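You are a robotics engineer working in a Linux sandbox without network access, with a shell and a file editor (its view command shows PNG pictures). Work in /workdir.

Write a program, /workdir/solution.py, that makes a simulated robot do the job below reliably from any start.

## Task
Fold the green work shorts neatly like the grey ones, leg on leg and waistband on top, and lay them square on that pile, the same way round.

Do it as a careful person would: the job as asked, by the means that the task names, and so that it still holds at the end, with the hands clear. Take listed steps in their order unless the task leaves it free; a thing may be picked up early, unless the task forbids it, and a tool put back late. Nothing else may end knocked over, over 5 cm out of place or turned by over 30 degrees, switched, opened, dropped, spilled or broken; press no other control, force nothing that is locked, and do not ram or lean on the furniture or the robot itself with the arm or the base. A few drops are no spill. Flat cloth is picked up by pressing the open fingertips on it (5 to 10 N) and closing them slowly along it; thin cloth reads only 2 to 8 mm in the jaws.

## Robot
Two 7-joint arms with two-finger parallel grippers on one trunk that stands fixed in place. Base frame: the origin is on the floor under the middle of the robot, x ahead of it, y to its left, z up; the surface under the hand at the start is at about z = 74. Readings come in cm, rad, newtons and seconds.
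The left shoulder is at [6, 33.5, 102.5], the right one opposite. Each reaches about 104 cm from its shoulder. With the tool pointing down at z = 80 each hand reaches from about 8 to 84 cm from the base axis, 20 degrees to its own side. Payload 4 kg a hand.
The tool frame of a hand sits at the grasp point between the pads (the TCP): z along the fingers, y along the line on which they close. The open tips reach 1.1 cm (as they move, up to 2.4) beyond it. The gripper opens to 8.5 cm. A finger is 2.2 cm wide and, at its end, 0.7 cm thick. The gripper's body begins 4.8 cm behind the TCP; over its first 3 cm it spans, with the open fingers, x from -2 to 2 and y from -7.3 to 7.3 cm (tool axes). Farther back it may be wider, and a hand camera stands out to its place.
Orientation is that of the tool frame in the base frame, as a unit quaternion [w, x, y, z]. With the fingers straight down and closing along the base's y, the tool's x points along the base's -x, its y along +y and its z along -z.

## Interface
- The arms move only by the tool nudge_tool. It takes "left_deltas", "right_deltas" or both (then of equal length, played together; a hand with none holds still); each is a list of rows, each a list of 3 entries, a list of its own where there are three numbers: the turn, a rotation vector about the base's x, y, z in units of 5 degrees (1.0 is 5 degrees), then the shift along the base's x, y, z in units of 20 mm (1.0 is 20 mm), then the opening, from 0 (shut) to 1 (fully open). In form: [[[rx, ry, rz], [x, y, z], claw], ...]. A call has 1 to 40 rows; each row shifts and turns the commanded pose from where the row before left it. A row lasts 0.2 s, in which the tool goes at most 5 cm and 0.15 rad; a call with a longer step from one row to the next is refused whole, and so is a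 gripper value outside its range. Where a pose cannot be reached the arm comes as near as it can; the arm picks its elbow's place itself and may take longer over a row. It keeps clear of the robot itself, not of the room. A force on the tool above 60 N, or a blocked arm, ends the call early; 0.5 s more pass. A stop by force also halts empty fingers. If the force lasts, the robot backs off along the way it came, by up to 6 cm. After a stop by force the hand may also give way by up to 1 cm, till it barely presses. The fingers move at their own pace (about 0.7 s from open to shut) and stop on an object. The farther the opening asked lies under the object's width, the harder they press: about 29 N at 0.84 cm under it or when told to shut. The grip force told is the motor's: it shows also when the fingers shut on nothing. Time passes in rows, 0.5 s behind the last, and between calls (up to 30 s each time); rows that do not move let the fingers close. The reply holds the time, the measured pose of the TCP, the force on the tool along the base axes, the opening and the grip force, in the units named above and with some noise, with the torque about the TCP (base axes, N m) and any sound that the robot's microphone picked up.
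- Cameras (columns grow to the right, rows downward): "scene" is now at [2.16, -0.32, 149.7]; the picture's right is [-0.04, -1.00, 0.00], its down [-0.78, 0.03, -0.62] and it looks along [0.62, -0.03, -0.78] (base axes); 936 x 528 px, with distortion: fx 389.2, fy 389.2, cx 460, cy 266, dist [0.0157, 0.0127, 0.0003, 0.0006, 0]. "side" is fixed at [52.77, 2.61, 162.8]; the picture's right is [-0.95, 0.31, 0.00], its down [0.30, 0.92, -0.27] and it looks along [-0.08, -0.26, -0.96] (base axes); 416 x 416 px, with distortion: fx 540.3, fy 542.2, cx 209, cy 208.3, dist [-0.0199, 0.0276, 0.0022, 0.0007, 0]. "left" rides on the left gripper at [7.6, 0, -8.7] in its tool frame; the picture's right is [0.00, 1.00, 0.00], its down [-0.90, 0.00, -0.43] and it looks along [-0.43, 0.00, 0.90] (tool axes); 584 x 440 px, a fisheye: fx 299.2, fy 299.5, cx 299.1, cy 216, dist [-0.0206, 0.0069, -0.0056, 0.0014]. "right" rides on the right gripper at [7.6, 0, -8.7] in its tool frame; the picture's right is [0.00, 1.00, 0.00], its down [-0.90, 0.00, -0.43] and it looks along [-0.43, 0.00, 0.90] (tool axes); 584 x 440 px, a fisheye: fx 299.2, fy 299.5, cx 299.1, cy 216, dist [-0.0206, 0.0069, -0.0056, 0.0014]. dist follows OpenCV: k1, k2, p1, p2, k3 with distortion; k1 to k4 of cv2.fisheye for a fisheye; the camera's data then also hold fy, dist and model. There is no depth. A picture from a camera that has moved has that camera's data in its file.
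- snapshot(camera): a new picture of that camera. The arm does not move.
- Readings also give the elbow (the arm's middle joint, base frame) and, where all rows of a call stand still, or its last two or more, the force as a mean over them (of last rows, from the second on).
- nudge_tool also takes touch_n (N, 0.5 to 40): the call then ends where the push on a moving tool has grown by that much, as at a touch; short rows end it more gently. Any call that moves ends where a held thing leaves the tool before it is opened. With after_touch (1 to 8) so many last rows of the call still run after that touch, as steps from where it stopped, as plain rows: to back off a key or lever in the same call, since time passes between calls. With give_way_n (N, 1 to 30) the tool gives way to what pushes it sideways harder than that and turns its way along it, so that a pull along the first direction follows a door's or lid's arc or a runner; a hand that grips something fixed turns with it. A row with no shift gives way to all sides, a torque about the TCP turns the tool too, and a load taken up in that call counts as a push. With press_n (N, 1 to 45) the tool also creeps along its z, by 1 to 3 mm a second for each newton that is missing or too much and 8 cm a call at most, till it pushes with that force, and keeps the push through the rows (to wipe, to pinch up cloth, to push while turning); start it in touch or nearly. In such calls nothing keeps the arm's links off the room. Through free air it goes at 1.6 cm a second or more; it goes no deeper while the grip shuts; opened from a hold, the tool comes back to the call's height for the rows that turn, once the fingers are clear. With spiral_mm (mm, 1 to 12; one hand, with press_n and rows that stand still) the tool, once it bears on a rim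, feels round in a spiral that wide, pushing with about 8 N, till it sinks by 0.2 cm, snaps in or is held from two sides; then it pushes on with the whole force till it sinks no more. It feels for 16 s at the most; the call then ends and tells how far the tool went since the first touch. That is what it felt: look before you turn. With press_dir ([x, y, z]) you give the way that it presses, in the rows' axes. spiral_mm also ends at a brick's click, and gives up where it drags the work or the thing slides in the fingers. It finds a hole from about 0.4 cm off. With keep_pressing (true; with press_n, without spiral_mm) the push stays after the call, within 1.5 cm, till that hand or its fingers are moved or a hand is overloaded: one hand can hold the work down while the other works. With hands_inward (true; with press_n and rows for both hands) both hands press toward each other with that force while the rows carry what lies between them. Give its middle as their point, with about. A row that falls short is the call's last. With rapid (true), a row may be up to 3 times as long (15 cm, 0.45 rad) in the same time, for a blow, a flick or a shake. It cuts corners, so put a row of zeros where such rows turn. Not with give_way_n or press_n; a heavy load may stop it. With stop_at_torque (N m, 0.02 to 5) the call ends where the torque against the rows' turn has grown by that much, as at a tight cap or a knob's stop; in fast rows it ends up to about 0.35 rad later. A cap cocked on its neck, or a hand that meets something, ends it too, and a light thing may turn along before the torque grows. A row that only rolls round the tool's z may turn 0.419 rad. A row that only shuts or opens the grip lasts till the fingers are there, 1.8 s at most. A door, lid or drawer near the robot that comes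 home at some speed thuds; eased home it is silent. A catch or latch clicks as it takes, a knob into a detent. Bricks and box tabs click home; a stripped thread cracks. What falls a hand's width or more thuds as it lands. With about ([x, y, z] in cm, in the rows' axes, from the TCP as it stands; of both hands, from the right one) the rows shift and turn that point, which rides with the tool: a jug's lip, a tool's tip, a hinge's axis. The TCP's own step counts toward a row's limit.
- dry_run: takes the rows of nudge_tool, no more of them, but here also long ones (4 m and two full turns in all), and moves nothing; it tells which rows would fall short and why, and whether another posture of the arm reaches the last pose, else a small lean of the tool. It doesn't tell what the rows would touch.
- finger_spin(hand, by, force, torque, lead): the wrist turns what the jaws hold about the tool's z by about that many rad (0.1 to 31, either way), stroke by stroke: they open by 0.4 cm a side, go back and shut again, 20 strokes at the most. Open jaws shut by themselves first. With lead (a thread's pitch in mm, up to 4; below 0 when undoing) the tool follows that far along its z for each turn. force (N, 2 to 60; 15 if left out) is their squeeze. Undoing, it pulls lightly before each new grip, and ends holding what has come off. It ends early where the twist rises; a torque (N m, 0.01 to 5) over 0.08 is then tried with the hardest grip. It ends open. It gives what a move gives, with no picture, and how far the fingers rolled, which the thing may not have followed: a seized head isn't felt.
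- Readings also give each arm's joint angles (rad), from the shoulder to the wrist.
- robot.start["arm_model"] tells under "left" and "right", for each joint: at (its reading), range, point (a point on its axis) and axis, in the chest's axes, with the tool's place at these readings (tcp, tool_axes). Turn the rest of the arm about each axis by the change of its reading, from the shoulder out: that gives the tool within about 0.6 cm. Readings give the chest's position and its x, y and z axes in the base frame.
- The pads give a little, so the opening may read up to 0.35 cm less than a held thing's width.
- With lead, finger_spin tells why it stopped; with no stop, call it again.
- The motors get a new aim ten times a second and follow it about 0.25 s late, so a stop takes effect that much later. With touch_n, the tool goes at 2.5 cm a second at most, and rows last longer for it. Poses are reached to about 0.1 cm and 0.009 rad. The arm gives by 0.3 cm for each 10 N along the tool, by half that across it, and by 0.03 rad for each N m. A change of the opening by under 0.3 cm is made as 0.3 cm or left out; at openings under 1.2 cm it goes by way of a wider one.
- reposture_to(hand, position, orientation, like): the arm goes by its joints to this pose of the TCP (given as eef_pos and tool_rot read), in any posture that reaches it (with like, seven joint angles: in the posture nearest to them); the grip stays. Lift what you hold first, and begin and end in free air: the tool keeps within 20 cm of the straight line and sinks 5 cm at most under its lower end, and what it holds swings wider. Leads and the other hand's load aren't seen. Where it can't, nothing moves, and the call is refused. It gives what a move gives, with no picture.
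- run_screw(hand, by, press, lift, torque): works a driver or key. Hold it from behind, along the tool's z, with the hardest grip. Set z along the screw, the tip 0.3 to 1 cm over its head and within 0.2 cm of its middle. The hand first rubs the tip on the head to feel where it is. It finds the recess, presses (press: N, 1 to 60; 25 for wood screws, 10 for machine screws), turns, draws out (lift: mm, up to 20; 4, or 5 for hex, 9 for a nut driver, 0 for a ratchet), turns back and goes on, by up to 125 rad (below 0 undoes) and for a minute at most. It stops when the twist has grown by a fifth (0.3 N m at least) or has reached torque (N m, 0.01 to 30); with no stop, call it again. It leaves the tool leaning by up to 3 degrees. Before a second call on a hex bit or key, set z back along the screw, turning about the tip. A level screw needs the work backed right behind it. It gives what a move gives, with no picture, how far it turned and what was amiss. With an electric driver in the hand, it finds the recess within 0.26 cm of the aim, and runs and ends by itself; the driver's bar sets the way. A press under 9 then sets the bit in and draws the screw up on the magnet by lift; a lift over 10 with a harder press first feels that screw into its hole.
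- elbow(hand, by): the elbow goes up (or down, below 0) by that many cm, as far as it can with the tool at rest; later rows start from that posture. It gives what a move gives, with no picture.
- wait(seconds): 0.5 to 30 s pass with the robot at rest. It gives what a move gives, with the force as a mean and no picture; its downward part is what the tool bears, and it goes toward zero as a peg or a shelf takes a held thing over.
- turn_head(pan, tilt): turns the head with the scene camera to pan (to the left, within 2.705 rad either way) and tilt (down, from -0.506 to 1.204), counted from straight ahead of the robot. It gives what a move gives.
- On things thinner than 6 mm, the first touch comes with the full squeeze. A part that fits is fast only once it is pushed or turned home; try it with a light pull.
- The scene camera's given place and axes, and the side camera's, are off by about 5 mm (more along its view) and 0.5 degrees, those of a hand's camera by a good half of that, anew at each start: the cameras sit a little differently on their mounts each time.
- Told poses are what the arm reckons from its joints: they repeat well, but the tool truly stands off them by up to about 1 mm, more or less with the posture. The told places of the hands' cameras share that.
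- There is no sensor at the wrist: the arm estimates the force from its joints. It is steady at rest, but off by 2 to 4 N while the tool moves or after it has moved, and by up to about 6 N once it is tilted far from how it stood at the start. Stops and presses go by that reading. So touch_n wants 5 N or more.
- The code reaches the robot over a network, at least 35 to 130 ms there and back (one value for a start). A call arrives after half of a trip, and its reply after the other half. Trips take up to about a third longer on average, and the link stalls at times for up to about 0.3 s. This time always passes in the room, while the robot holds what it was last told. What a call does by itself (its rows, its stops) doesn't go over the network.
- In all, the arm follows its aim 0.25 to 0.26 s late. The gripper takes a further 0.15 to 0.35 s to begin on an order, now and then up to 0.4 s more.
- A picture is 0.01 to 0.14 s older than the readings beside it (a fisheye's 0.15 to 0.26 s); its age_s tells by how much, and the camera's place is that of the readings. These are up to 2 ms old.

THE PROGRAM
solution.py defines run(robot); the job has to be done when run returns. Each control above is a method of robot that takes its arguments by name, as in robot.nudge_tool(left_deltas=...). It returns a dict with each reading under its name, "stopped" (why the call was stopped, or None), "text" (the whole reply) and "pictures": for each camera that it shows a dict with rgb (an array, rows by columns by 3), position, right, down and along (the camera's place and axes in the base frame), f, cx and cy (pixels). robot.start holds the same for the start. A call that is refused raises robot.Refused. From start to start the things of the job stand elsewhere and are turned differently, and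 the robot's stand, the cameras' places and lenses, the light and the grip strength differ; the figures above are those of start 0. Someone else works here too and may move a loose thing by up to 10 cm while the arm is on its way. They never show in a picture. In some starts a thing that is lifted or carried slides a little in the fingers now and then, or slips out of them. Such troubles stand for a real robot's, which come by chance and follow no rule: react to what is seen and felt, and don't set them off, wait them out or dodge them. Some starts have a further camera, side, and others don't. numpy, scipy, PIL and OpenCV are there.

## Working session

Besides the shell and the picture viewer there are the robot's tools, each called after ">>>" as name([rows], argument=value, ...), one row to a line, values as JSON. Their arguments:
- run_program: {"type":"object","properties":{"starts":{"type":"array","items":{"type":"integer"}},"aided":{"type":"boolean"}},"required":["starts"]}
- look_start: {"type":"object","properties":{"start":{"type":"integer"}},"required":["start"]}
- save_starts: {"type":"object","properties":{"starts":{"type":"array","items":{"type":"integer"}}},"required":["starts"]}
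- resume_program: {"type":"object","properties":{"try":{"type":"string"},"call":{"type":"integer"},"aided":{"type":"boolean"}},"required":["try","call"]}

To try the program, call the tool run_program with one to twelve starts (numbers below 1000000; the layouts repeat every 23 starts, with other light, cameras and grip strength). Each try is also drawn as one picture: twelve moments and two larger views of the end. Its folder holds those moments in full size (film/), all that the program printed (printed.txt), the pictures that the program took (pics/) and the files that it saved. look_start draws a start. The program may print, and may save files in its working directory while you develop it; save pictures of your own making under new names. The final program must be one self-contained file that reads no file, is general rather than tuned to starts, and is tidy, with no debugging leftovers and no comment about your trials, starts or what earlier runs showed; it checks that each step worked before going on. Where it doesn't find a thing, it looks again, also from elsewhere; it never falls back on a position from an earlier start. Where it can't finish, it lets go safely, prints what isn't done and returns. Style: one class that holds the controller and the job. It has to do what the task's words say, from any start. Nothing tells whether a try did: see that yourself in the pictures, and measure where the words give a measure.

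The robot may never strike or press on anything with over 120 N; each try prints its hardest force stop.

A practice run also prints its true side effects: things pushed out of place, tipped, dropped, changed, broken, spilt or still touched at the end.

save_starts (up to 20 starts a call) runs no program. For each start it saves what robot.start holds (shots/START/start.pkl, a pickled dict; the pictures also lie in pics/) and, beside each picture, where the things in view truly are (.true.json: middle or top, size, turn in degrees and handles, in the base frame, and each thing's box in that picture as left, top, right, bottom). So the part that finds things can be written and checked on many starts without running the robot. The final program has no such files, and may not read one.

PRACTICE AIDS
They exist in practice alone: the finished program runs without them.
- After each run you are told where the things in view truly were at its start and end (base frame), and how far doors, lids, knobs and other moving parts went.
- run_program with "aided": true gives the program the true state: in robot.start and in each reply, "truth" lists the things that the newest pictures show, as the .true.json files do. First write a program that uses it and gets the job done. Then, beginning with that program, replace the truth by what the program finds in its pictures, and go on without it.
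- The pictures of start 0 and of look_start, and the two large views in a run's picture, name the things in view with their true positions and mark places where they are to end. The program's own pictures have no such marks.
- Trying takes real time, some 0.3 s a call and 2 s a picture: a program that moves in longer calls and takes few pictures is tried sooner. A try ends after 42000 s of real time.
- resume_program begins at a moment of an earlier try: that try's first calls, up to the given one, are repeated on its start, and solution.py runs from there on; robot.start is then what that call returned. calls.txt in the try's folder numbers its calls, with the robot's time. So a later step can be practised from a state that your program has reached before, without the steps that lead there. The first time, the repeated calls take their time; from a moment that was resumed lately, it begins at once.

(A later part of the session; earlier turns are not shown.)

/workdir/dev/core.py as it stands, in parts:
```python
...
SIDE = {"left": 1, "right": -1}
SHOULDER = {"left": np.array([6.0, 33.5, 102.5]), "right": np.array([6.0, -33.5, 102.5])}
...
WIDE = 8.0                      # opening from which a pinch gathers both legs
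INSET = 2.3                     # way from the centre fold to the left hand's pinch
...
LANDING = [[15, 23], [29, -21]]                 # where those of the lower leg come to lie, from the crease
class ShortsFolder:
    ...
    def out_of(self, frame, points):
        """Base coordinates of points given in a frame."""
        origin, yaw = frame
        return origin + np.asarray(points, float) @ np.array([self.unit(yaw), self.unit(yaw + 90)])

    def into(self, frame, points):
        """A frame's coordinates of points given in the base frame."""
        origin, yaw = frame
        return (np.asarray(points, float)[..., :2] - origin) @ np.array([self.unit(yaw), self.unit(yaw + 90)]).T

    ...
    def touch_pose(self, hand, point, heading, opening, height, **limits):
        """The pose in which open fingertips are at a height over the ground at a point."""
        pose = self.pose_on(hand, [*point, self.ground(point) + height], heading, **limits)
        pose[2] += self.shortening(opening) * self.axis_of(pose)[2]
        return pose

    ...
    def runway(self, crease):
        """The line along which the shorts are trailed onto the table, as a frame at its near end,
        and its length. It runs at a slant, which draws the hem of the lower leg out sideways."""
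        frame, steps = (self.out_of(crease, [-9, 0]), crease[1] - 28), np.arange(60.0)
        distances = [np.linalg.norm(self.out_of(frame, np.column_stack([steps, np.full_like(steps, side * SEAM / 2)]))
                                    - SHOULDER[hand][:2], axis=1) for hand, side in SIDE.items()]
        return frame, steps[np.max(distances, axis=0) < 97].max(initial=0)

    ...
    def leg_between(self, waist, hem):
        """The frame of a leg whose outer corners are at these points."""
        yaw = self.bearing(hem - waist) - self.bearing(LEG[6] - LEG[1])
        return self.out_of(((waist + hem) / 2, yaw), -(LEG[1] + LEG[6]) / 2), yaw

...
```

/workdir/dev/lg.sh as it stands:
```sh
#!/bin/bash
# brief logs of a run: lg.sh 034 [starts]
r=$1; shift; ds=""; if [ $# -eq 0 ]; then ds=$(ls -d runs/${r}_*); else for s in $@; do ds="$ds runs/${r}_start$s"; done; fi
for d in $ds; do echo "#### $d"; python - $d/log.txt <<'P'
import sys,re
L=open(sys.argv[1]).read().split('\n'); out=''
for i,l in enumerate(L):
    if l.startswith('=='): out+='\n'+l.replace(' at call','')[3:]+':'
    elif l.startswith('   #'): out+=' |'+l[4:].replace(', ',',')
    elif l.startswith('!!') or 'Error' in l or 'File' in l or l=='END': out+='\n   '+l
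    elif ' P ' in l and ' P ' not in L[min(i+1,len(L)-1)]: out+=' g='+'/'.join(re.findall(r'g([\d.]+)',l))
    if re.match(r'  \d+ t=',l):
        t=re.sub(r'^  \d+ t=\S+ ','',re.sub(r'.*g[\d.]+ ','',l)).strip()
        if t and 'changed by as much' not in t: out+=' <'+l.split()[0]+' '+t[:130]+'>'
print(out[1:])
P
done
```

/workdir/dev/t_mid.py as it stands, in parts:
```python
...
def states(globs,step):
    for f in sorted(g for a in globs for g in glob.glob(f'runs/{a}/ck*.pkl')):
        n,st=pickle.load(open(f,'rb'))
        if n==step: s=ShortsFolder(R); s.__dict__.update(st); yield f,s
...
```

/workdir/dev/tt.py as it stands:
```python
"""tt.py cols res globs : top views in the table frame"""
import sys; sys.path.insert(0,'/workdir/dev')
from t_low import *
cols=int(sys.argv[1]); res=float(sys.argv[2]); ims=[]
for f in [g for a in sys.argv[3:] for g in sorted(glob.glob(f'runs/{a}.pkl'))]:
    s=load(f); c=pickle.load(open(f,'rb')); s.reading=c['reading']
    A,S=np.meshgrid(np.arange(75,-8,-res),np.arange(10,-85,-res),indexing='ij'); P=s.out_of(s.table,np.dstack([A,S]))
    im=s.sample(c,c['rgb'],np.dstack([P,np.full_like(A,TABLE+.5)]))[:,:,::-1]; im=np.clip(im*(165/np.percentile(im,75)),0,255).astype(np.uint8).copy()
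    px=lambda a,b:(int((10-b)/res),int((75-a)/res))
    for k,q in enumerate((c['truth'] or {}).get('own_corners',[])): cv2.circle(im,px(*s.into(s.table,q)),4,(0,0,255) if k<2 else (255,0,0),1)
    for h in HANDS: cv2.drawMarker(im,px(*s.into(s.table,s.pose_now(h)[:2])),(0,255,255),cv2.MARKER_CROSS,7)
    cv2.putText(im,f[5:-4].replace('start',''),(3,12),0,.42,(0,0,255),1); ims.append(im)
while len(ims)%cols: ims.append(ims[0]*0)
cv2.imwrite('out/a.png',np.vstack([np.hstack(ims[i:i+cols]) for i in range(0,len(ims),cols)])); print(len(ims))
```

```bash
cd /workdir; bash dev/lg.sh 078 169 192 215 238 261 146 | sed -E 's/<[0-9]+ (J|NECK)[^>]*>//g; s/\| tip [^|g]*//g' | cut -c1-200; python dev/tt.py 6 0.36 '078_start169/p*right_fold_legs*' '078_start192/p*right_fold_legs*' '078_start2*/p*right_fold_legs*' '078_start146/p*right_fold_legs*'
```

```text
#### runs/078_start169
survey 0 t=0: | work [13.0,-34.5] 20.0 44.0 pile [11.6,-61.0] 1.3
take_corner 5 t=11: g=0.35
take_lowest 16 t=32: g=0.2
stretch 28 t=56: | drape 43.1 12.0 50.5 10.2 1450.8
take_apex 33 t=64: | rough 4.0 25 40 | end [79.1,-37.7] g=0.4
stretch 43 t=84: | drape 43.2 1.0 55.5 3.1 1612.2
turn_over 48 t=94:
take_seam 51 t=104: g=0.53/0.75 | span 34.5 <66 stopped in row 3 (right hand): the held thing left the tool; the commanded pose is now the measured one stopped in row 3 (right ha>
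   !! FAIL the right hand has no cloth
recover 66 t=130:
take_lowest 67 t=132: g=0.53
stretch 80 t=152: | drape 43.0 16.0 44.0 14.9 1010.0
take_apex 85 t=161: | rough 4.0 25 40 | end [79.1,-37.7] g=0.8
stretch 95 t=180: | drape 42.8 -1.0 56.0 0.1 1649.8
turn_over 100 t=189:
take_seam 103 t=199:
   !! FAIL the cloth is not where it was
recover 107 t=207:
take_corner 109 t=211: g=0.45
take_lowest 120 t=231: g=0.68
stretch 132 t=254: | drape 43.0 13.5 41.5 14.5 1180.2
take_lowest 137 t=262: g=0.28
stretch 151 t=288: | drape 43.1 17.5 42.0 15.3 952.0
take_apex 156 t=297:
take_lowest 156 t=297: g=0.47
stretch 170 t=325: | drape 43.0 13.5 41.5 15.7 1120.0
take_lowest 175 t=333:
   END
#### runs/078_start192
survey 0 t=0: | work [13.0,-34.3] 20.0 43.0 pile [10.8,-60.5] 1.4
take_corner 5 t=11: g=0.35
take_lowest 16 t=30:
   !! FAIL the cloth is not where it was
recover 24 t=48:
take_lowest 25 t=48: g=0.35
stretch 38 t=76: | drape 42.9 5.0 25.5 -1.6 815.0
take_lowest 43 t=85: g=0.79
stretch 57 t=108: | drape 43.1 12.5 45.0 12.7 1236.5
take_apex 62 t=117: | rough 4.0 25 40 | end [80.0,-38.3] g=0.4
stretch 72 t=137: | drape 42.1 0.0 58.0 1.8 1397.0
turn_over 77 t=147:
take_seam 80 t=157:
   !! FAIL the cloth is not where it was
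recover 84 t=166:
take_corner 86 t=168: g=0.59
take_lowest 98 t=188: g=0.29
stretch 110 t=211: | drape 42.9 4.0 37.0 3.1 902.5
take_lowest 115 t=220: g=0.35
stretch 129 t=244: | drape 42.8 7.5 26.0 1.6 746.8
take_lowest 134 t=254:
put_down 134 t=254:  
take_corner 141 t=268: g=0.64
take_lowest 152 t=284: g=0.4
stretch 164 t=311: | drape 42.9 8.0 41.0 5.4 1291.2
take_lowest 169 t=320: g=0.68
stretch 183 t=347:
   END
#### runs/078_start215
survey 0 t=0: | work [13.0,-33.5] 18.0 43.0 pile [10.6,-60.9] 0.4
take_corner 5 t=10: g=0.32
take_lowest 16 t=30: g=0.56
stretch 28 t=56: | drape 42.8 13.0 51.0 11.0 1284.2
take_apex 33 t=65: | rough 4.0 25 40 | end [80.2,-36.4] g=0.65
stretch 43 t=86: | drape 42.9 1.0 56.0 5.0 1595.8
turn_over 48 t=96: 
take_seam 51 t=106: g=0.49/0.29 | span 43.4
lay_again 65 t=134: | variant 30 8 
fold_legs 68 t=143: | close [15.8,23.0] [22.3,-23.0] 46.5 1.1
take_seam 71 t=147: g=0.4/1.04 | span 44.2
lay_again 82 t=170: | variant 16 8 
fold_legs 85 t=179: | close [18.7,18.0] [25.6,-28.0] 46.6 5.5
take_seam 88 t=182: g=0.43/0.36 | span 44.7
lay_again 99 t=206: | variant 24 8 
fold_legs 102 t=215: | close [14.2,22.8] [20.3,-22.1] 45.3 0.8
take_seam 105 t=218: g=0.32/0.65 | span 43.1
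lay_again 116 t=241: | variant 22 4 
fold_legs 119 t=250: | close [11.7,19.8] [21.5,-30.4] 51.2 4.5
take_seam 122 t=253: g=0.43/0.36 | span 44.6
lay_again 135 t=280: | variant 30 8 
fold_legs 138 t=290: | close [13.2,23.8] [19.9,-20.6] 45.0 0.4
take_seam 141 t=294: g=0.43/0.72 | span 42.5
lay_again 152 t=312: | variant 16 8 
fold_legs 155 t=321: | close [11.6,20.4] [18.5,-26.5] 47.4 4.0
check_legs 160 t=329: | half 892.0 [-0.6,1.1] [-2.0,-1.9] [-2.8,-2.5] [-2.9,-2.5] [-3.0,-1.3] [-0.6,0.3] [-7.8,1.2] [-8.0,-2.6] [-2.7,0.1] g=0.79/0.76
stretch 172 t=350:
   END
#### runs/078_start238
survey 0 t=0: | work [13.0,-35.0] 20.0 42.0 pile [10.1,-60.0] 1.0
take_corner 5 t=10: g=0.32
take_lowest 16 t=30: g=0.48
stretch 28 t=56: | drape 43.1 11.0 48.5 11.6 1320.2
take_apex 33 t=66: | rough 4.0 25 40 | end [80.8,-38.8] g=0.35
stretch 43 t=88: | drape 42.9 -0.5 53.0 6.6 1460.8
turn_over 48 t=97: 
take_seam 51 t=107: g=0.48/0.29 | span 43.7
lay_again 65 t=132: | variant 24 8  
fold_legs 68 t=142: | close [14.0,23.1] [23.8,-21.3] 45.5 1.5
take_seam 71 t=146: g=0.32/0.38 | span 44.4
lay_again 82 t=163: | variant 22 4  
fold_legs 85 t=172: | close [15.7,20.9] [22.3,-25.7] 47.2 4.0
take_seam 88 t=176: g=0.48/0.26 | span 45.0
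lay_again 99 t=193: | variant 30 8  
fold_legs 102 t=203: | close [11.0,24.1] [19.2,-19.0] 43.9 1.6
take_seam 105 t=207: g=0.29/0.38 | span 43.0
lay_again 116 t=225: | variant 16 8 
fold_legs 119 t=234: | close [15.2,17.8] [19.6,-28.4] 46.4 4.6
take_seam 122 t=237: g=0.48/0.48 | span 44.3
lay_again 133 t=257: | variant 24 8  
fold_legs 136 t=266: | close [12.7,23.6] [21.8,-20.1] 44.6 0.5
take_seam 139 t=270: g=0.29/0.35 | span 43.2
lay_again 150 t=287: | variant 22 4  
fold_legs 153 t=296: | close [16.1,18.0] [22.5,-28.0] 46.5 3.7
check_legs 158 t=304: | half 1034.4 [0.1,2.5] [-0.6,-0.5] [-1.0,-0.7] [-1.4,-0.7] [-1.7,-0.6] [-0.6,0.2] [-4.3,0.8] [-5.4,-1.8] [-0.6,0.1] g=0.29/0.45
stretch 170 t=322: | drape 42.6 -1.0 59.0 6.6 1781.2
turn_over 174 t=328: 
take_seam 177 t=338:
   END
#### runs/078_start261
survey 0 t=0: | work [13.0,-34.1] 20.0 44.0 pile [11.2,-60.3] -0.0
take_corner 5 t=10: g=0.33
take_lowest 16 t=30: g=0.22
stretch 28 t=53: | drape 43.0 12.5 52.0 11.0 1392.8
take_apex 33 t=61: | rough 4.0 25 40 | end [79.5,-37.2] g=0.33
stretch 43 t=80: | drape 43.0 -0.5 56.5 7.2 1615.8
turn_over 48 t=89: 
take_seam 51 t=99: g=0.33/0.63 | span 43.8
lay_again 65 t=128: | variant 22 4  
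fold_legs 68 t=139: | close [19.0,19.6] [27.0,-24.6] 44.9 3.3
take_seam 71 t=142: g=0.22/0.52 | span 44.3
lay_again 82 t=165: | variant 30 8 
fold_legs 85 t=176: | close [16.7,18.1] [21.5,-21.4] 39.8 1.9
take_seam 88 t=180: g=0.33/0.33 | span 37.5 | drape 43.0 1.5 60.0 4.6 1685.5
lay_again 104 t=205: | variant 16 8 
fold_legs 107 t=215: | close [18.2,13.3] [21.3,-28.5] 41.9 5.5
take_seam 110 t=218: g=0.85/0.33 | span 41.0 | drape 43.1 0.0 66.0 5.4 1795.2
lay_again 123 t=241: | variant 24 8  
fold_legs 126 t=252: | close [15.6,20.6] [26.0,-18.5] 40.4 3.1
take_seam 129 t=255: g=0.7/0.44 | span 38.6 | drape 42.9 0.5 61.5 8.2 1830.8
lay_again 144 t=287: | variant 22 4  
fold_legs 147 t=297: | close [15.2,20.8] [24.7,-21.9] 43.7 2.7
take_seam 150 t=301: g=0.52/0.22 | span 42.5
lay_again 161 t=322: | variant 30 8  
fold_legs 164 t=334:
   END
#### runs/078_start146
survey 0 t=0: | work [13.0,-34.4] 20.0 42.0 pile [10.0,-60.8] 1.4
take_corner 5 t=10: g=0.73
take_lowest 16 t=28: g=0.49
stretch 28 t=54: | drape 42.9 12.0 47.5 10.4 1401.2
take_apex 33 t=63: | rough 4.0 25 40 | end [81.1,-38.3] g=0.59
stretch 45 t=82: | drape 42.9 -2.0 53.5 2.4 1594.8
turn_over 50 t=91:
take_seam 53 t=101: g=0.24/0.43 | span 36.8
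take_lowest 68 t=123: g=1.05
stretch 82 t=149: | drape 43.0 17.5 39.5 1.0 1071.5
take_lowest 87 t=158: g=0.68
stretch 103 t=184: | drape 43.0 15.5 40.5 -4.8 1254.0
take_lowest 108 t=192: g=0.32
stretch 122 t=215: | drape 43.0 15.0 39.0 -6.7 1263.8
take_lowest 127 t=225: g=0.65
stretch 141 t=250: | drape 43.0 17.5 35.5 -0.4 881.0
take_lowest 146 t=258:
put_down 146 t=258:
take_corner 153 t=272: g=0.57
take_lowest 165 t=293: g=0.68
stretch 177 t=319: | drape 43.0 8.0 41.0 -10.4 1117.2
take_lowest 182 t=329: g=0.24
stretch 196 t=353:
   END
18
```

View /workdir/out/a.png

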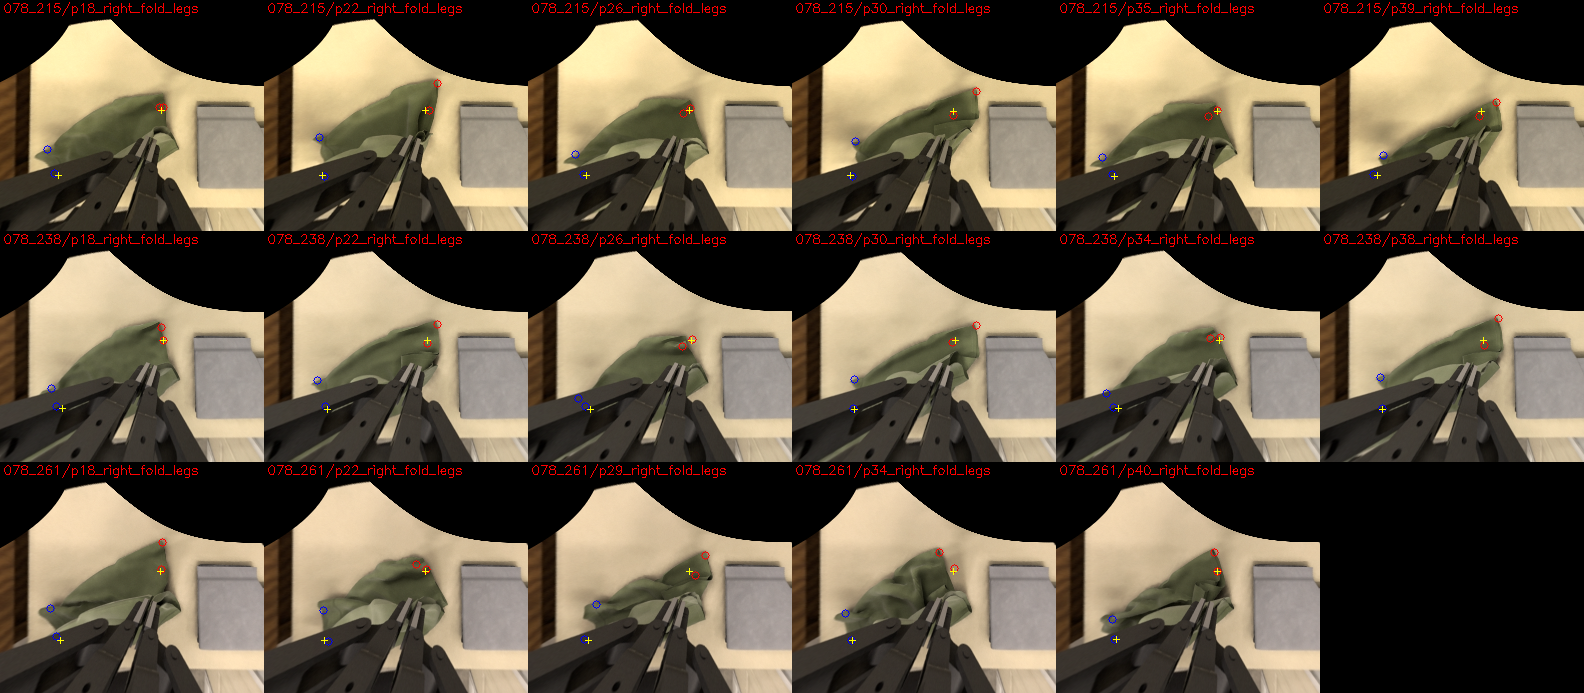

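```bash
cd /workdir; bash dev/lg.sh 078 143 166 189 120 140 163 | sed -E 's/<[0-9]+ (J|NECK)[^>]*>//g; s/\| tip [^|g]*//g' | cut -c1-200; python dev/fin.py '078*' >/dev/null; cp out/a.png out/b.png; python dev/tt.py 6 0.36 '078_start1[2468][0369]/p*right_fold_legs*'
```

```text
#### runs/078_start143
survey 0 t=0: | work [6.0,-33.3] 0.0 51.0 pile [11.4,-60.5] -0.4
take_corner 5 t=12: g=0.62
take_lowest 16 t=32: g=0.43
stretch 28 t=54: | drape 42.9 13.5 49.0 11.9 1267.2
take_apex 33 t=62: | rough 2.0 45 26 | end [65.3,39.8] g=0.35
stretch 43 t=83: | drape 43.1 -1.0 56.0 8.3 1455.0
turn_over 48 t=93:
take_seam 51 t=104: g=0.51/0.35 | span 45.0
lay_again 64 t=124:
fold_legs 67 t=135: | close [13.9,23.3] [28.1,-21.1] 46.6 1.0
check_legs 72 t=142: | half 1091.1 [-0.1,1.4] [-0.3,-0.0] [-0.5,0.2] [-1.5,-0.6] [-1.7,-0.2] [-0.2,1.0] [-0.3,1.6] [-1.9,-1.4] [-0.6,0.4]
take_middle 77 t=151: | middle [0.0,50.0,49.4] [10.0,46.0,27.0] g=0.86 g=1.01
lay_on_pile 87 t=175: | swing 0 -4 0 [3.8,-3.2] [4.4,-25.8] | parcel 21.5 489.8
check_pile 94 t=192: | final [-0.2,-1.3] 4.0 26.9 29.2 -2.2 edges [[0.4,1.0],[0.8,0.4]] out 0.7 707.4
   END
#### runs/078_start166
survey 0 t=0: | work [7.0,-33.0] 0.0 51.0 pile [11.5,-60.1] -0.3
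take_corner 5 t=11: g=0.47
take_lowest 16 t=28: g=0.36
stretch 28 t=48: | drape 43.0 11.5 47.5 12.5 1297.8
take_apex 33 t=57: | rough 1.0 45 26 | end [65.1,39.6] g=0.36
stretch 43 t=79: | drape 42.9 1.0 54.5 5.6 1379.5
turn_over 48 t=90:
take_seam 51 t=101: g=0.36/0.36 | span 41.9 | drape 42.8 -1.5 63.5 5.6 1911.2
lay_again 66 t=124:
fold_legs 69 t=135: | close [18.8,18.7] [27.9,-24.6] 44.3 2.9
take_seam 72 t=138: g=0.65/0.65 | span 43.2
lay_again 83 t=159:
fold_legs 86 t=168: | close [15.7,18.0] [25.8,-16.8] 36.3 3.3
take_seam 89 t=172: g=0.4/0.97 | span 35.6 | drape 42.9 4.5 65.5 8.8 1714.8
lay_again 105 t=199:
fold_legs 108 t=212: | close [18.6,16.2] [25.9,-19.7] 36.6 4.2
take_seam 111 t=216: g=0.68/0.32 | span 35.5 | drape 43.2 4.5 62.0 8.4 1617.8
lay_again 129 t=245:
fold_legs 132 t=256:
   !! FAIL the cloth is not where it was
recover 135 t=259:
take_lowest 135 t=259: g=0.44
stretch 149 t=286: | drape 43.0 14.5 45.5 12.1 1194.8
take_apex 154 t=294: | rough 1.0 45 26 | end [65.1,39.6] g=0.36
stretch 164 t=314: | drape 42.9 -0.5 58.5 7.2 1750.8
turn_over 169 t=324:
take_seam 172 t=335:
   END
#### runs/078_start189
survey 0 t=0: | work [6.0,-34.0] 0.0 50.0 pile [10.1,-62.1] 0.6
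take_corner 5 t=11: g=0.4
take_lowest 16 t=30: g=0.82
stretch 28 t=53: | drape 43.0 11.0 46.5 13.4 1316.5
take_apex 33 t=63: | rough 2.0 45 26 | end [67.0,41.4]
   !! FAIL the right hand cannot get at [68.0, 46.0, 75.0]
recover 37 t=72:
take_lowest 39 t=75: g=0.92
stretch 54 t=102: | drape 43.0 3.5 44.5 3.8 1365.0
take_lowest 59 t=112: g=0.53
stretch 75 t=138: | drape 42.9 3.5 41.0 8.6 1325.8
take_lowest 80 t=148: g=0.33
stretch 94 t=177: | drape 43.0 13.0 43.0 14.3 1165.8
take_apex 99 t=187: | rough 2.0 45 26 | end [67.0,41.4]
   !! FAIL the right hand cannot get at [64.0, 50.0, 75.0]
recover 103 t=196:
take_lowest 105 t=198: g=0.33
stretch 118 t=223: | drape 43.0 8.5 42.5 13.3 1206.8
take_apex 123 t=233:
take_lowest 123 t=233:
put_down 123 t=233:
take_corner 130 t=252: g=0.69
take_lowest 141 t=276: g=0.36
stretch 153 t=302: | drape 42.9 6.5 44.5 3.6 1071.2
take_apex 158 t=311: | rough 2.0 45 26 | end [67.0,41.4] g=0.59
stretch 170 t=335:
   END
#### runs/078_start120
survey 0 t=0: | work [7.0,-33.0] 0.0 51.0 pile [11.9,-60.1] 0.2
take_corner 5 t=11: g=0.61
take_lowest 16 t=31: g=0.58
stretch 28 t=54: | drape 43.0 14.5 48.0 11.6 1261.2
take_apex 33 t=64: | rough 1.0 45 26 | end [65.0,39.0] g=0.4
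stretch 43 t=87: | drape 42.7 -0.5 60.5 5.1 1648.2
turn_over 48 t=98:
take_seam 51 t=109: g=0.47/0.25 | span 44.9
lay_again 62 t=128:
fold_legs 65 t=138: | close [14.9,23.3] [27.7,-21.4] 46.5 0.4
check_legs 70 t=146: | half 1106.8 [-0.3,1.4] [0.3,0.8] [-0.3,0.2] [-1.2,-0.3] [-1.5,-0.1] [0.0,0.6] [-0.5,1.0] [-0.8,0.3] [-0.9,0.4]
take_middle 75 t=153: | middle [0.0,50.0,49.9] [10.0,44.0,28.6] g=0.68 g=0.86
lay_on_pile 85 t=175: | swing 0 -4 0 [3.8,-3.2] [4.4,-26.1] | parcel 21.0 516.2
check_pile 92 t=190: | final [-0.6,-2.2] 2.4 25.2 29.5 -1.6 edges [[-0.3,-0.7],[0.2,-1.2]] out 1.7 666.9
take_corner 95 t=196: g=0.58
take_lowest 106 t=213: g=0.5
stretch 118 t=241: | drape 41.3 -2.5 28.0 17.8 1003.8
take_lowest 123 t=251: g=1.01
stretch 137 t=281: | drape 42.8 -0.5 24.5 9.2 690.5
take_lowest 142 t=290: g=0.4
stretch 156 t=317: | drape 43.0 0.0 35.0 -6.5 1015.8
take_lowest 161 t=327: g=0.36
stretch 175 t=353:
   END
#### runs/078_start140
survey 0 t=0: | work [20.0,-36.1] 20.0 52.0 pile [10.5,-60.2] 0.3
take_corner 5 t=10: g=0.44
take_lowest 16 t=27: g=0.44
stretch 28 t=53: | drape 42.9 13.0 50.5 11.6 1359.8
take_apex 33 t=61: | rough 4.0 25 40 | end [74.9,-23.9] g=0.39
stretch 43 t=82: | drape 43.0 -1.0 54.5 6.6 1528.5
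turn_over 48 t=91:  
take_seam 51 t=102:   g=0.44/0.47 | span 45.3 
lay_again 62 t=122: 
fold_legs 65 t=131: | close [14.6,23.0] [27.6,-20.9] 45.8 1.2
check_legs 70 t=138: | half 1125.9 [0.0,1.5] [0.2,0.7] [-0.5,0.0] [-0.7,0.0] [-1.0,0.4] [-0.0,0.3] [-0.3,1.0] [-0.7,-0.1] [-0.8,0.5]
take_middle 75 t=149: | middle [-40.0,7.0,75.0] [0.0,8.0,40.7] g=0.6/0.75
lay_on_pile 80 t=163: | swing 0 5 14 [4.4,-4.6] [3.5,-26.9] | parcel 22.5 586.8
check_pile 87 t=181: | final [0.2,-1.6] -1.3 28.6 28.1 4.0 edges [[-0.3,0.8],[2.7,-1.5]] out 1.3 725.9
take_corner 90 t=189: g=0.31
take_lowest 101 t=208: g=0.29
stretch 113 t=232: | drape 43.0 12.5 41.0 0.2 875.8
take_lowest 118 t=240: g=0.44
stretch 132 t=270: | drape 43.0 14.5 46.0 -12.5 1006.8
hand_over 137 t=278: g=0.36
take_lowest 153 t=308: g=0.29
stretch 165 t=333:
   END
#### runs/078_start163
survey 0 t=0: | work [21.0,-35.3] 20.0 51.0 pile [10.4,-58.5] 0.9
take_corner 5 t=10: g=0.28
take_lowest 16 t=27: g=0.44
stretch 28 t=53: | drape 42.9 13.5 51.5 9.7 1303.8
take_apex 33 t=63: | rough 4.0 25 40 | end [75.0,-24.3] g=0.32
stretch 43 t=82: | drape 43.0 -1.0 55.0 6.2 1410.2
turn_over 48 t=92: 
take_seam 51 t=103: g=0.36/0.32 | span 45.0
lay_again 62 t=123:
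fold_legs 65 t=133: | close [14.8,22.3] [29.4,-21.6] 46.3 2.1
check_legs 70 t=142: | half 1131.9 [0.2,1.3] [-1.0,-0.7] [-0.3,-0.0] [0.0,0.6] [-0.4,0.6] [-0.5,0.2] [-0.1,1.0] [-0.8,0.5] [-0.8,0.4]
take_middle 75 t=151: | middle [-20.0,13.0,74.6] [0.0,14.0,33.4] g=0.6/0.64
lay_on_pile 80 t=163: | swing 0 5 10 [4.4,-3.9] [3.5,-26.7] | parcel 23.5 569.2
check_pile 87 t=180: | final [0.0,-0.7] 0.4 25.6 29.7 2.8 edges [[0.0,-0.0],[-0.9,-0.3]] out 0.6 706.8
   END
12
```

View /workdir/out/a.png

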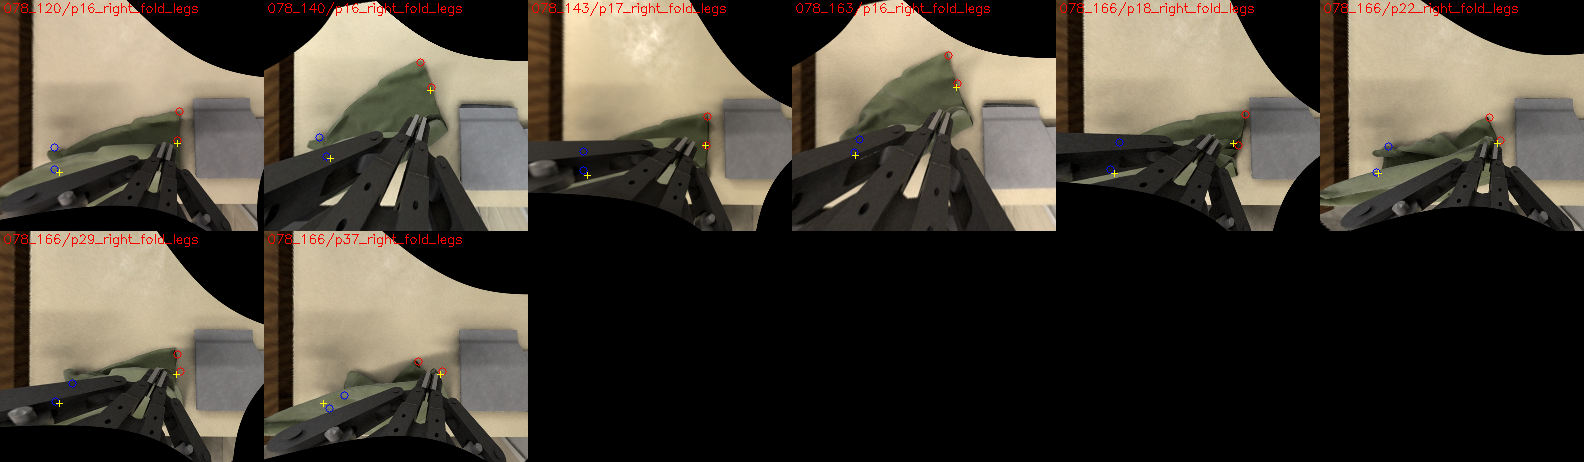

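View /workdir/out/b.png

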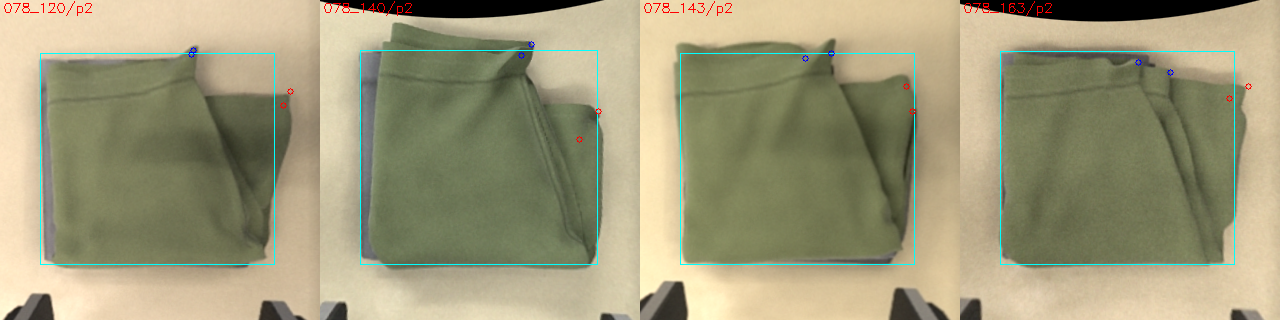

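```bash
cd /workdir; cat > dev/t_cr.py <<'E'
import sys; sys.path.insert(0,'/workdir/dev')
from t_mid import *
for g in sys.argv[1:]:
    f,s=next(states([g],'take_corner')); pile=s.into(s.table,s.pile['frame'][0])[1]
    print(g,'yaw',s.table[1],'sh',s.into(s.table,SHOULDER['left']).round(),s.into(s.table,SHOULDER['right']).round(),'pile',round(pile,1))
    def margins(crease):
        ends = {hand: s.out_of(crease, [-9, 21 * side]) for hand, side in SIDE.items()}
        waist, hem = (s.into(s.table, s.out_of(crease, points)) for points in ([[0, 23], [18, 23]], [[0, -23], [30, -25]]))
        return np.array([waist[0, 0] - 5, hem[0, 0] - 5, *(-6 - waist[:, 1]), *(hem[:, 1] - pile), (s.runway(crease)[1] - 46) / 3,
                       *((end[0] - 20) / 2 for end in ends.values()),
                       *((np.linalg.norm(end - SHOULDER[hand][:2]) - 22) / 2 for hand, end in ends.items()),
                       (99 - np.linalg.norm(s.out_of(crease, [30, -23]) - SHOULDER["right"][:2])) / 2])
    for turn in range(20,46,4):
        c=max(((s.out_of(s.table,[a,pile/2+b]),s.table[1]+turn) for a in range(6,24) for b in range(-8,1)),key=lambda c:-np.exp(-margins(c)).sum())
        leg=s.leg_between(*s.out_of(c,LANDING)); p=s.out_of(leg,[25,INSET]); o=[]
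        for t in range(0,91,10):
            try: o.append((t,round(np.linalg.norm(s.touch_pose('left',p,leg[1]+90-t,WIDE,6.,give=0,preferred=2,reverse=99)[4:]))))
            except RuntimeError: pass
        print('  ',turn,s.into(s.table,c[0]).round(),'far',s.runway(c)[1],'score %.2f'%np.exp(-margins(c)).sum(),'dL %.0f'%np.linalg.norm(p-SHOULDER['left'][:2]),o)
E
python dev/t_cr.py 078_start146 078_start169 077_start111 077_start113 077_start114 078_start140
```

```text
078_start146 yaw -9.5 sh [-32.  31.] [-21. -35.] pile -60.8
   20 [ 13. -34.] far 42.0 score 5.25 dL 82 [(20, 49), (30, 37), (40, 29), (50, 25), (60, 23), (70, 22), (80, 21), (90, 22)]
   24 [ 14. -34.] far 43.0 score 5.13 dL 83 [(30, 46), (40, 33), (50, 27), (60, 25), (70, 23), (80, 22), (90, 23)]
   28 [ 16. -35.] far 43.0 score 4.10 dL 85 [(40, 43), (50, 34), (60, 29), (70, 27), (80, 26), (90, 26)]
   32 [ 18. -35.] far 44.0 score 3.12 dL 86 [(40, 54), (50, 39), (60, 33), (70, 30), (80, 28), (90, 28)]
   36 [ 19. -37.] far 45.0 score 2.15 dL 88 [(50, 54), (60, 41), (70, 36), (80, 33), (90, 32)]
   40 [ 21. -37.] far 46.0 score 1.42 dL 89 [(50, 57), (60, 47), (70, 40), (80, 36), (90, 35)]
   44 [ 23. -37.] far 47.0 score 0.95 dL 91 [(60, 57), (70, 45), (80, 40), (90, 37)]
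078_start169 yaw -9.5 sh [-30.  31.] [-19. -35.] pile -61.0
   20 [ 13. -34.] far 44.0 score 3.40 dL 81 [(20, 41), (30, 33), (40, 26), (50, 22), (60, 20), (70, 19), (80, 19), (90, 19)]
   24 [ 15. -35.] far 44.0 score 2.86 dL 83 [(30, 48), (40, 33), (50, 28), (60, 25), (70, 23), (80, 22), (90, 22)]
   28 [ 16. -36.] far 45.0 score 2.48 dL 84 [(40, 43), (50, 33), (60, 29), (70, 26), (80, 25), (90, 25)]
   32 [ 18. -36.] far 46.0 score 1.74 dL 85 [(40, 53), (50, 38), (60, 32), (70, 29), (80, 27), (90, 27)]
   36 [ 20. -36.] far 47.0 score 1.25 dL 86 [(50, 46), (60, 36), (70, 32), (80, 30), (90, 29)]
   40 [ 21. -38.] far 48.0 score 0.89 dL 89 [(50, 56), (60, 46), (70, 39), (80, 35), (90, 33)]
   44 [ 23. -38.] far 49.0 score 0.56 dL 90 [(60, 56), (70, 44), (80, 38), (90, 36)]
077_start111 yaw -13.5 sh [-32.  21.] [-16. -45.] pile -60.7
   20 [ 14. -35.] far 46.0 score 1.60 dL 75 [(0, 34), (10, 24), (20, 16), (30, 13), (40, 11), (50, 10), (60, 9), (70, 9), (80, 9), (90, 9)]
   24 [ 16. -36.] far 46.0 score 1.40 dL 77 [(10, 31), (20, 26), (30, 19), (40, 16), (50, 14), (60, 13), (70, 13), (80, 13), (90, 13)]
   28 [ 17. -37.] far 47.0 score 1.19 dL 79 [(20, 39), (30, 26), (40, 21), (50, 18), (60, 16), (70, 15), (80, 15), (90, 15)]
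   32 [ 19. -36.] far 48.0 score 0.98 dL 79 [(20, 37), (30, 30), (40, 23), (50, 20), (60, 18), (70, 16), (80, 16), (90, 16)]
   36 [ 20. -38.] far 49.0 score 0.70 dL 81 [(30, 44), (40, 33), (50, 26), (60, 23), (70, 21), (80, 20), (90, 20)]
   40 [ 22. -37.] far 50.0 score 0.51 dL 82 [(30, 51), (40, 38), (50, 29), (60, 25), (70, 22), (80, 21), (90, 21)]
   44 [ 23. -38.] far 51.0 score 0.39 dL 83 [(40, 48), (50, 36), (60, 29), (70, 26), (80, 24), (90, 23)]
077_start113 yaw -13.5 sh [-34.  16.] [-18. -49.] pile -59.9
   20 [ 14. -35.] far 47.0 score 1.39 dL 72 [(0, 12), (10, 8), (20, 6), (30, 5), (40, 5), (50, 4), (60, 4), (70, 4), (80, 4), (90, 4)]
   24 [ 17. -36.] far 46.0 score 1.32 dL 75 [(0, 27), (10, 22), (20, 15), (30, 12), (40, 11), (50, 10), (60, 9), (70, 9), (80, 9), (90, 9)]
   28 [ 17. -36.] far 48.0 score 1.15 dL 75 [(10, 27), (20, 17), (30, 13), (40, 11), (50, 10), (60, 9), (70, 9), (80, 9), (90, 9)]
   32 [ 19. -37.] far 48.0 score 0.86 dL 77 [(20, 30), (30, 21), (40, 17), (50, 15), (60, 13), (70, 13), (80, 12), (90, 13)]
   36 [ 21. -38.] far 48.0 score 0.70 dL 79 [(20, 39), (30, 31), (40, 24), (50, 20), (60, 18), (70, 17), (80, 16), (90, 16)]
   40 [ 22. -37.] far 50.0 score 0.55 dL 79 [(30, 35), (40, 25), (50, 21), (60, 18), (70, 17), (80, 16), (90, 16)]
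   44 [ 23. -38.] far 51.0 score 0.39 dL 81 [(30, 41), (40, 33), (50, 26), (60, 22), (70, 20), (80, 19), (90, 19)]
077_start114 yaw -2.5 sh [-22.  28.] [-19. -39.] pile -60.4
   20 [ 16. -35.] far 50.0 score 0.61 dL 77 [(20, 29), (30, 20), (40, 16), (50, 14), (60, 12), (70, 12), (80, 11), (90, 12)]
   24 [ 17. -36.] far 51.0 score 0.50 dL 78 [(20, 34), (30, 28), (40, 21), (50, 17), (60, 15), (70, 14), (80, 14), (90, 14)]
   28 [ 19. -37.] far 51.0 score 0.40 dL 80 [(30, 42), (40, 28), (50, 23), (60, 20), (70, 18), (80, 17), (90, 17)]
   32 [ 20. -38.] far 53.0 score 0.30 dL 81 [(40, 38), (50, 28), (60, 24), (70, 21), (80, 20), (90, 19)]
   36 [ 22. -38.] far 54.0 score 0.19 dL 82 [(40, 47), (50, 33), (60, 27), (70, 24), (80, 22), (90, 21)]
   40 [ 23. -38.] far 56.0 score 0.15 dL 83 [(40, 53), (50, 39), (60, 30), (70, 26), (80, 24), (90, 22)]
   44 [ 23. -38.] far 56.0 score 0.24 dL 83 [(50, 46), (60, 33), (70, 27), (80, 24), (90, 23)]
078_start140 yaw -3.0 sh [-17.  25.] [-14. -42.] pile -60.2
   20 [ 20. -36.] far 52.0 score 0.39 dL 74 [(10, 16), (20, 16), (30, 12), (40, 9), (50, 8), (60, 8), (70, 7), (80, 7), (90, 7)]
   24 [ 21. -37.] far 53.0 score 0.37 dL 75 [(20, 27), (30, 17), (40, 14), (50, 12), (60, 10), (70, 10), (80, 9), (90, 9)]
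   28 [ 23. -37.] far 54.0 score 0.28 dL 76 [(20, 26), (30, 23), (40, 17), (50, 14), (60, 13), (70, 12), (80, 11), (90, 11)]
   32 [ 23. -38.] far 56.0 score 0.25 dL 77 [(30, 33), (40, 22), (50, 17), (60, 15), (70, 14), (80, 13), (90, 13)]
   36 [ 23. -38.] far 59.0 score 0.25 dL 77 [(30, 30), (40, 25), (50, 19), (60, 16), (70, 14), (80, 13), (90, 13)]
   40 [ 23. -38.] far 59.0 score 0.34 dL 77 [(30, 43), (40, 29), (50, 20), (60, 17), (70, 14), (80, 13), (90, 13)]
   44 [ 23. -38.] far 59.0 score 0.52 dL 77 [(40, 34), (50, 23), (60, 18), (70, 15), (80, 14), (90, 13)]
```

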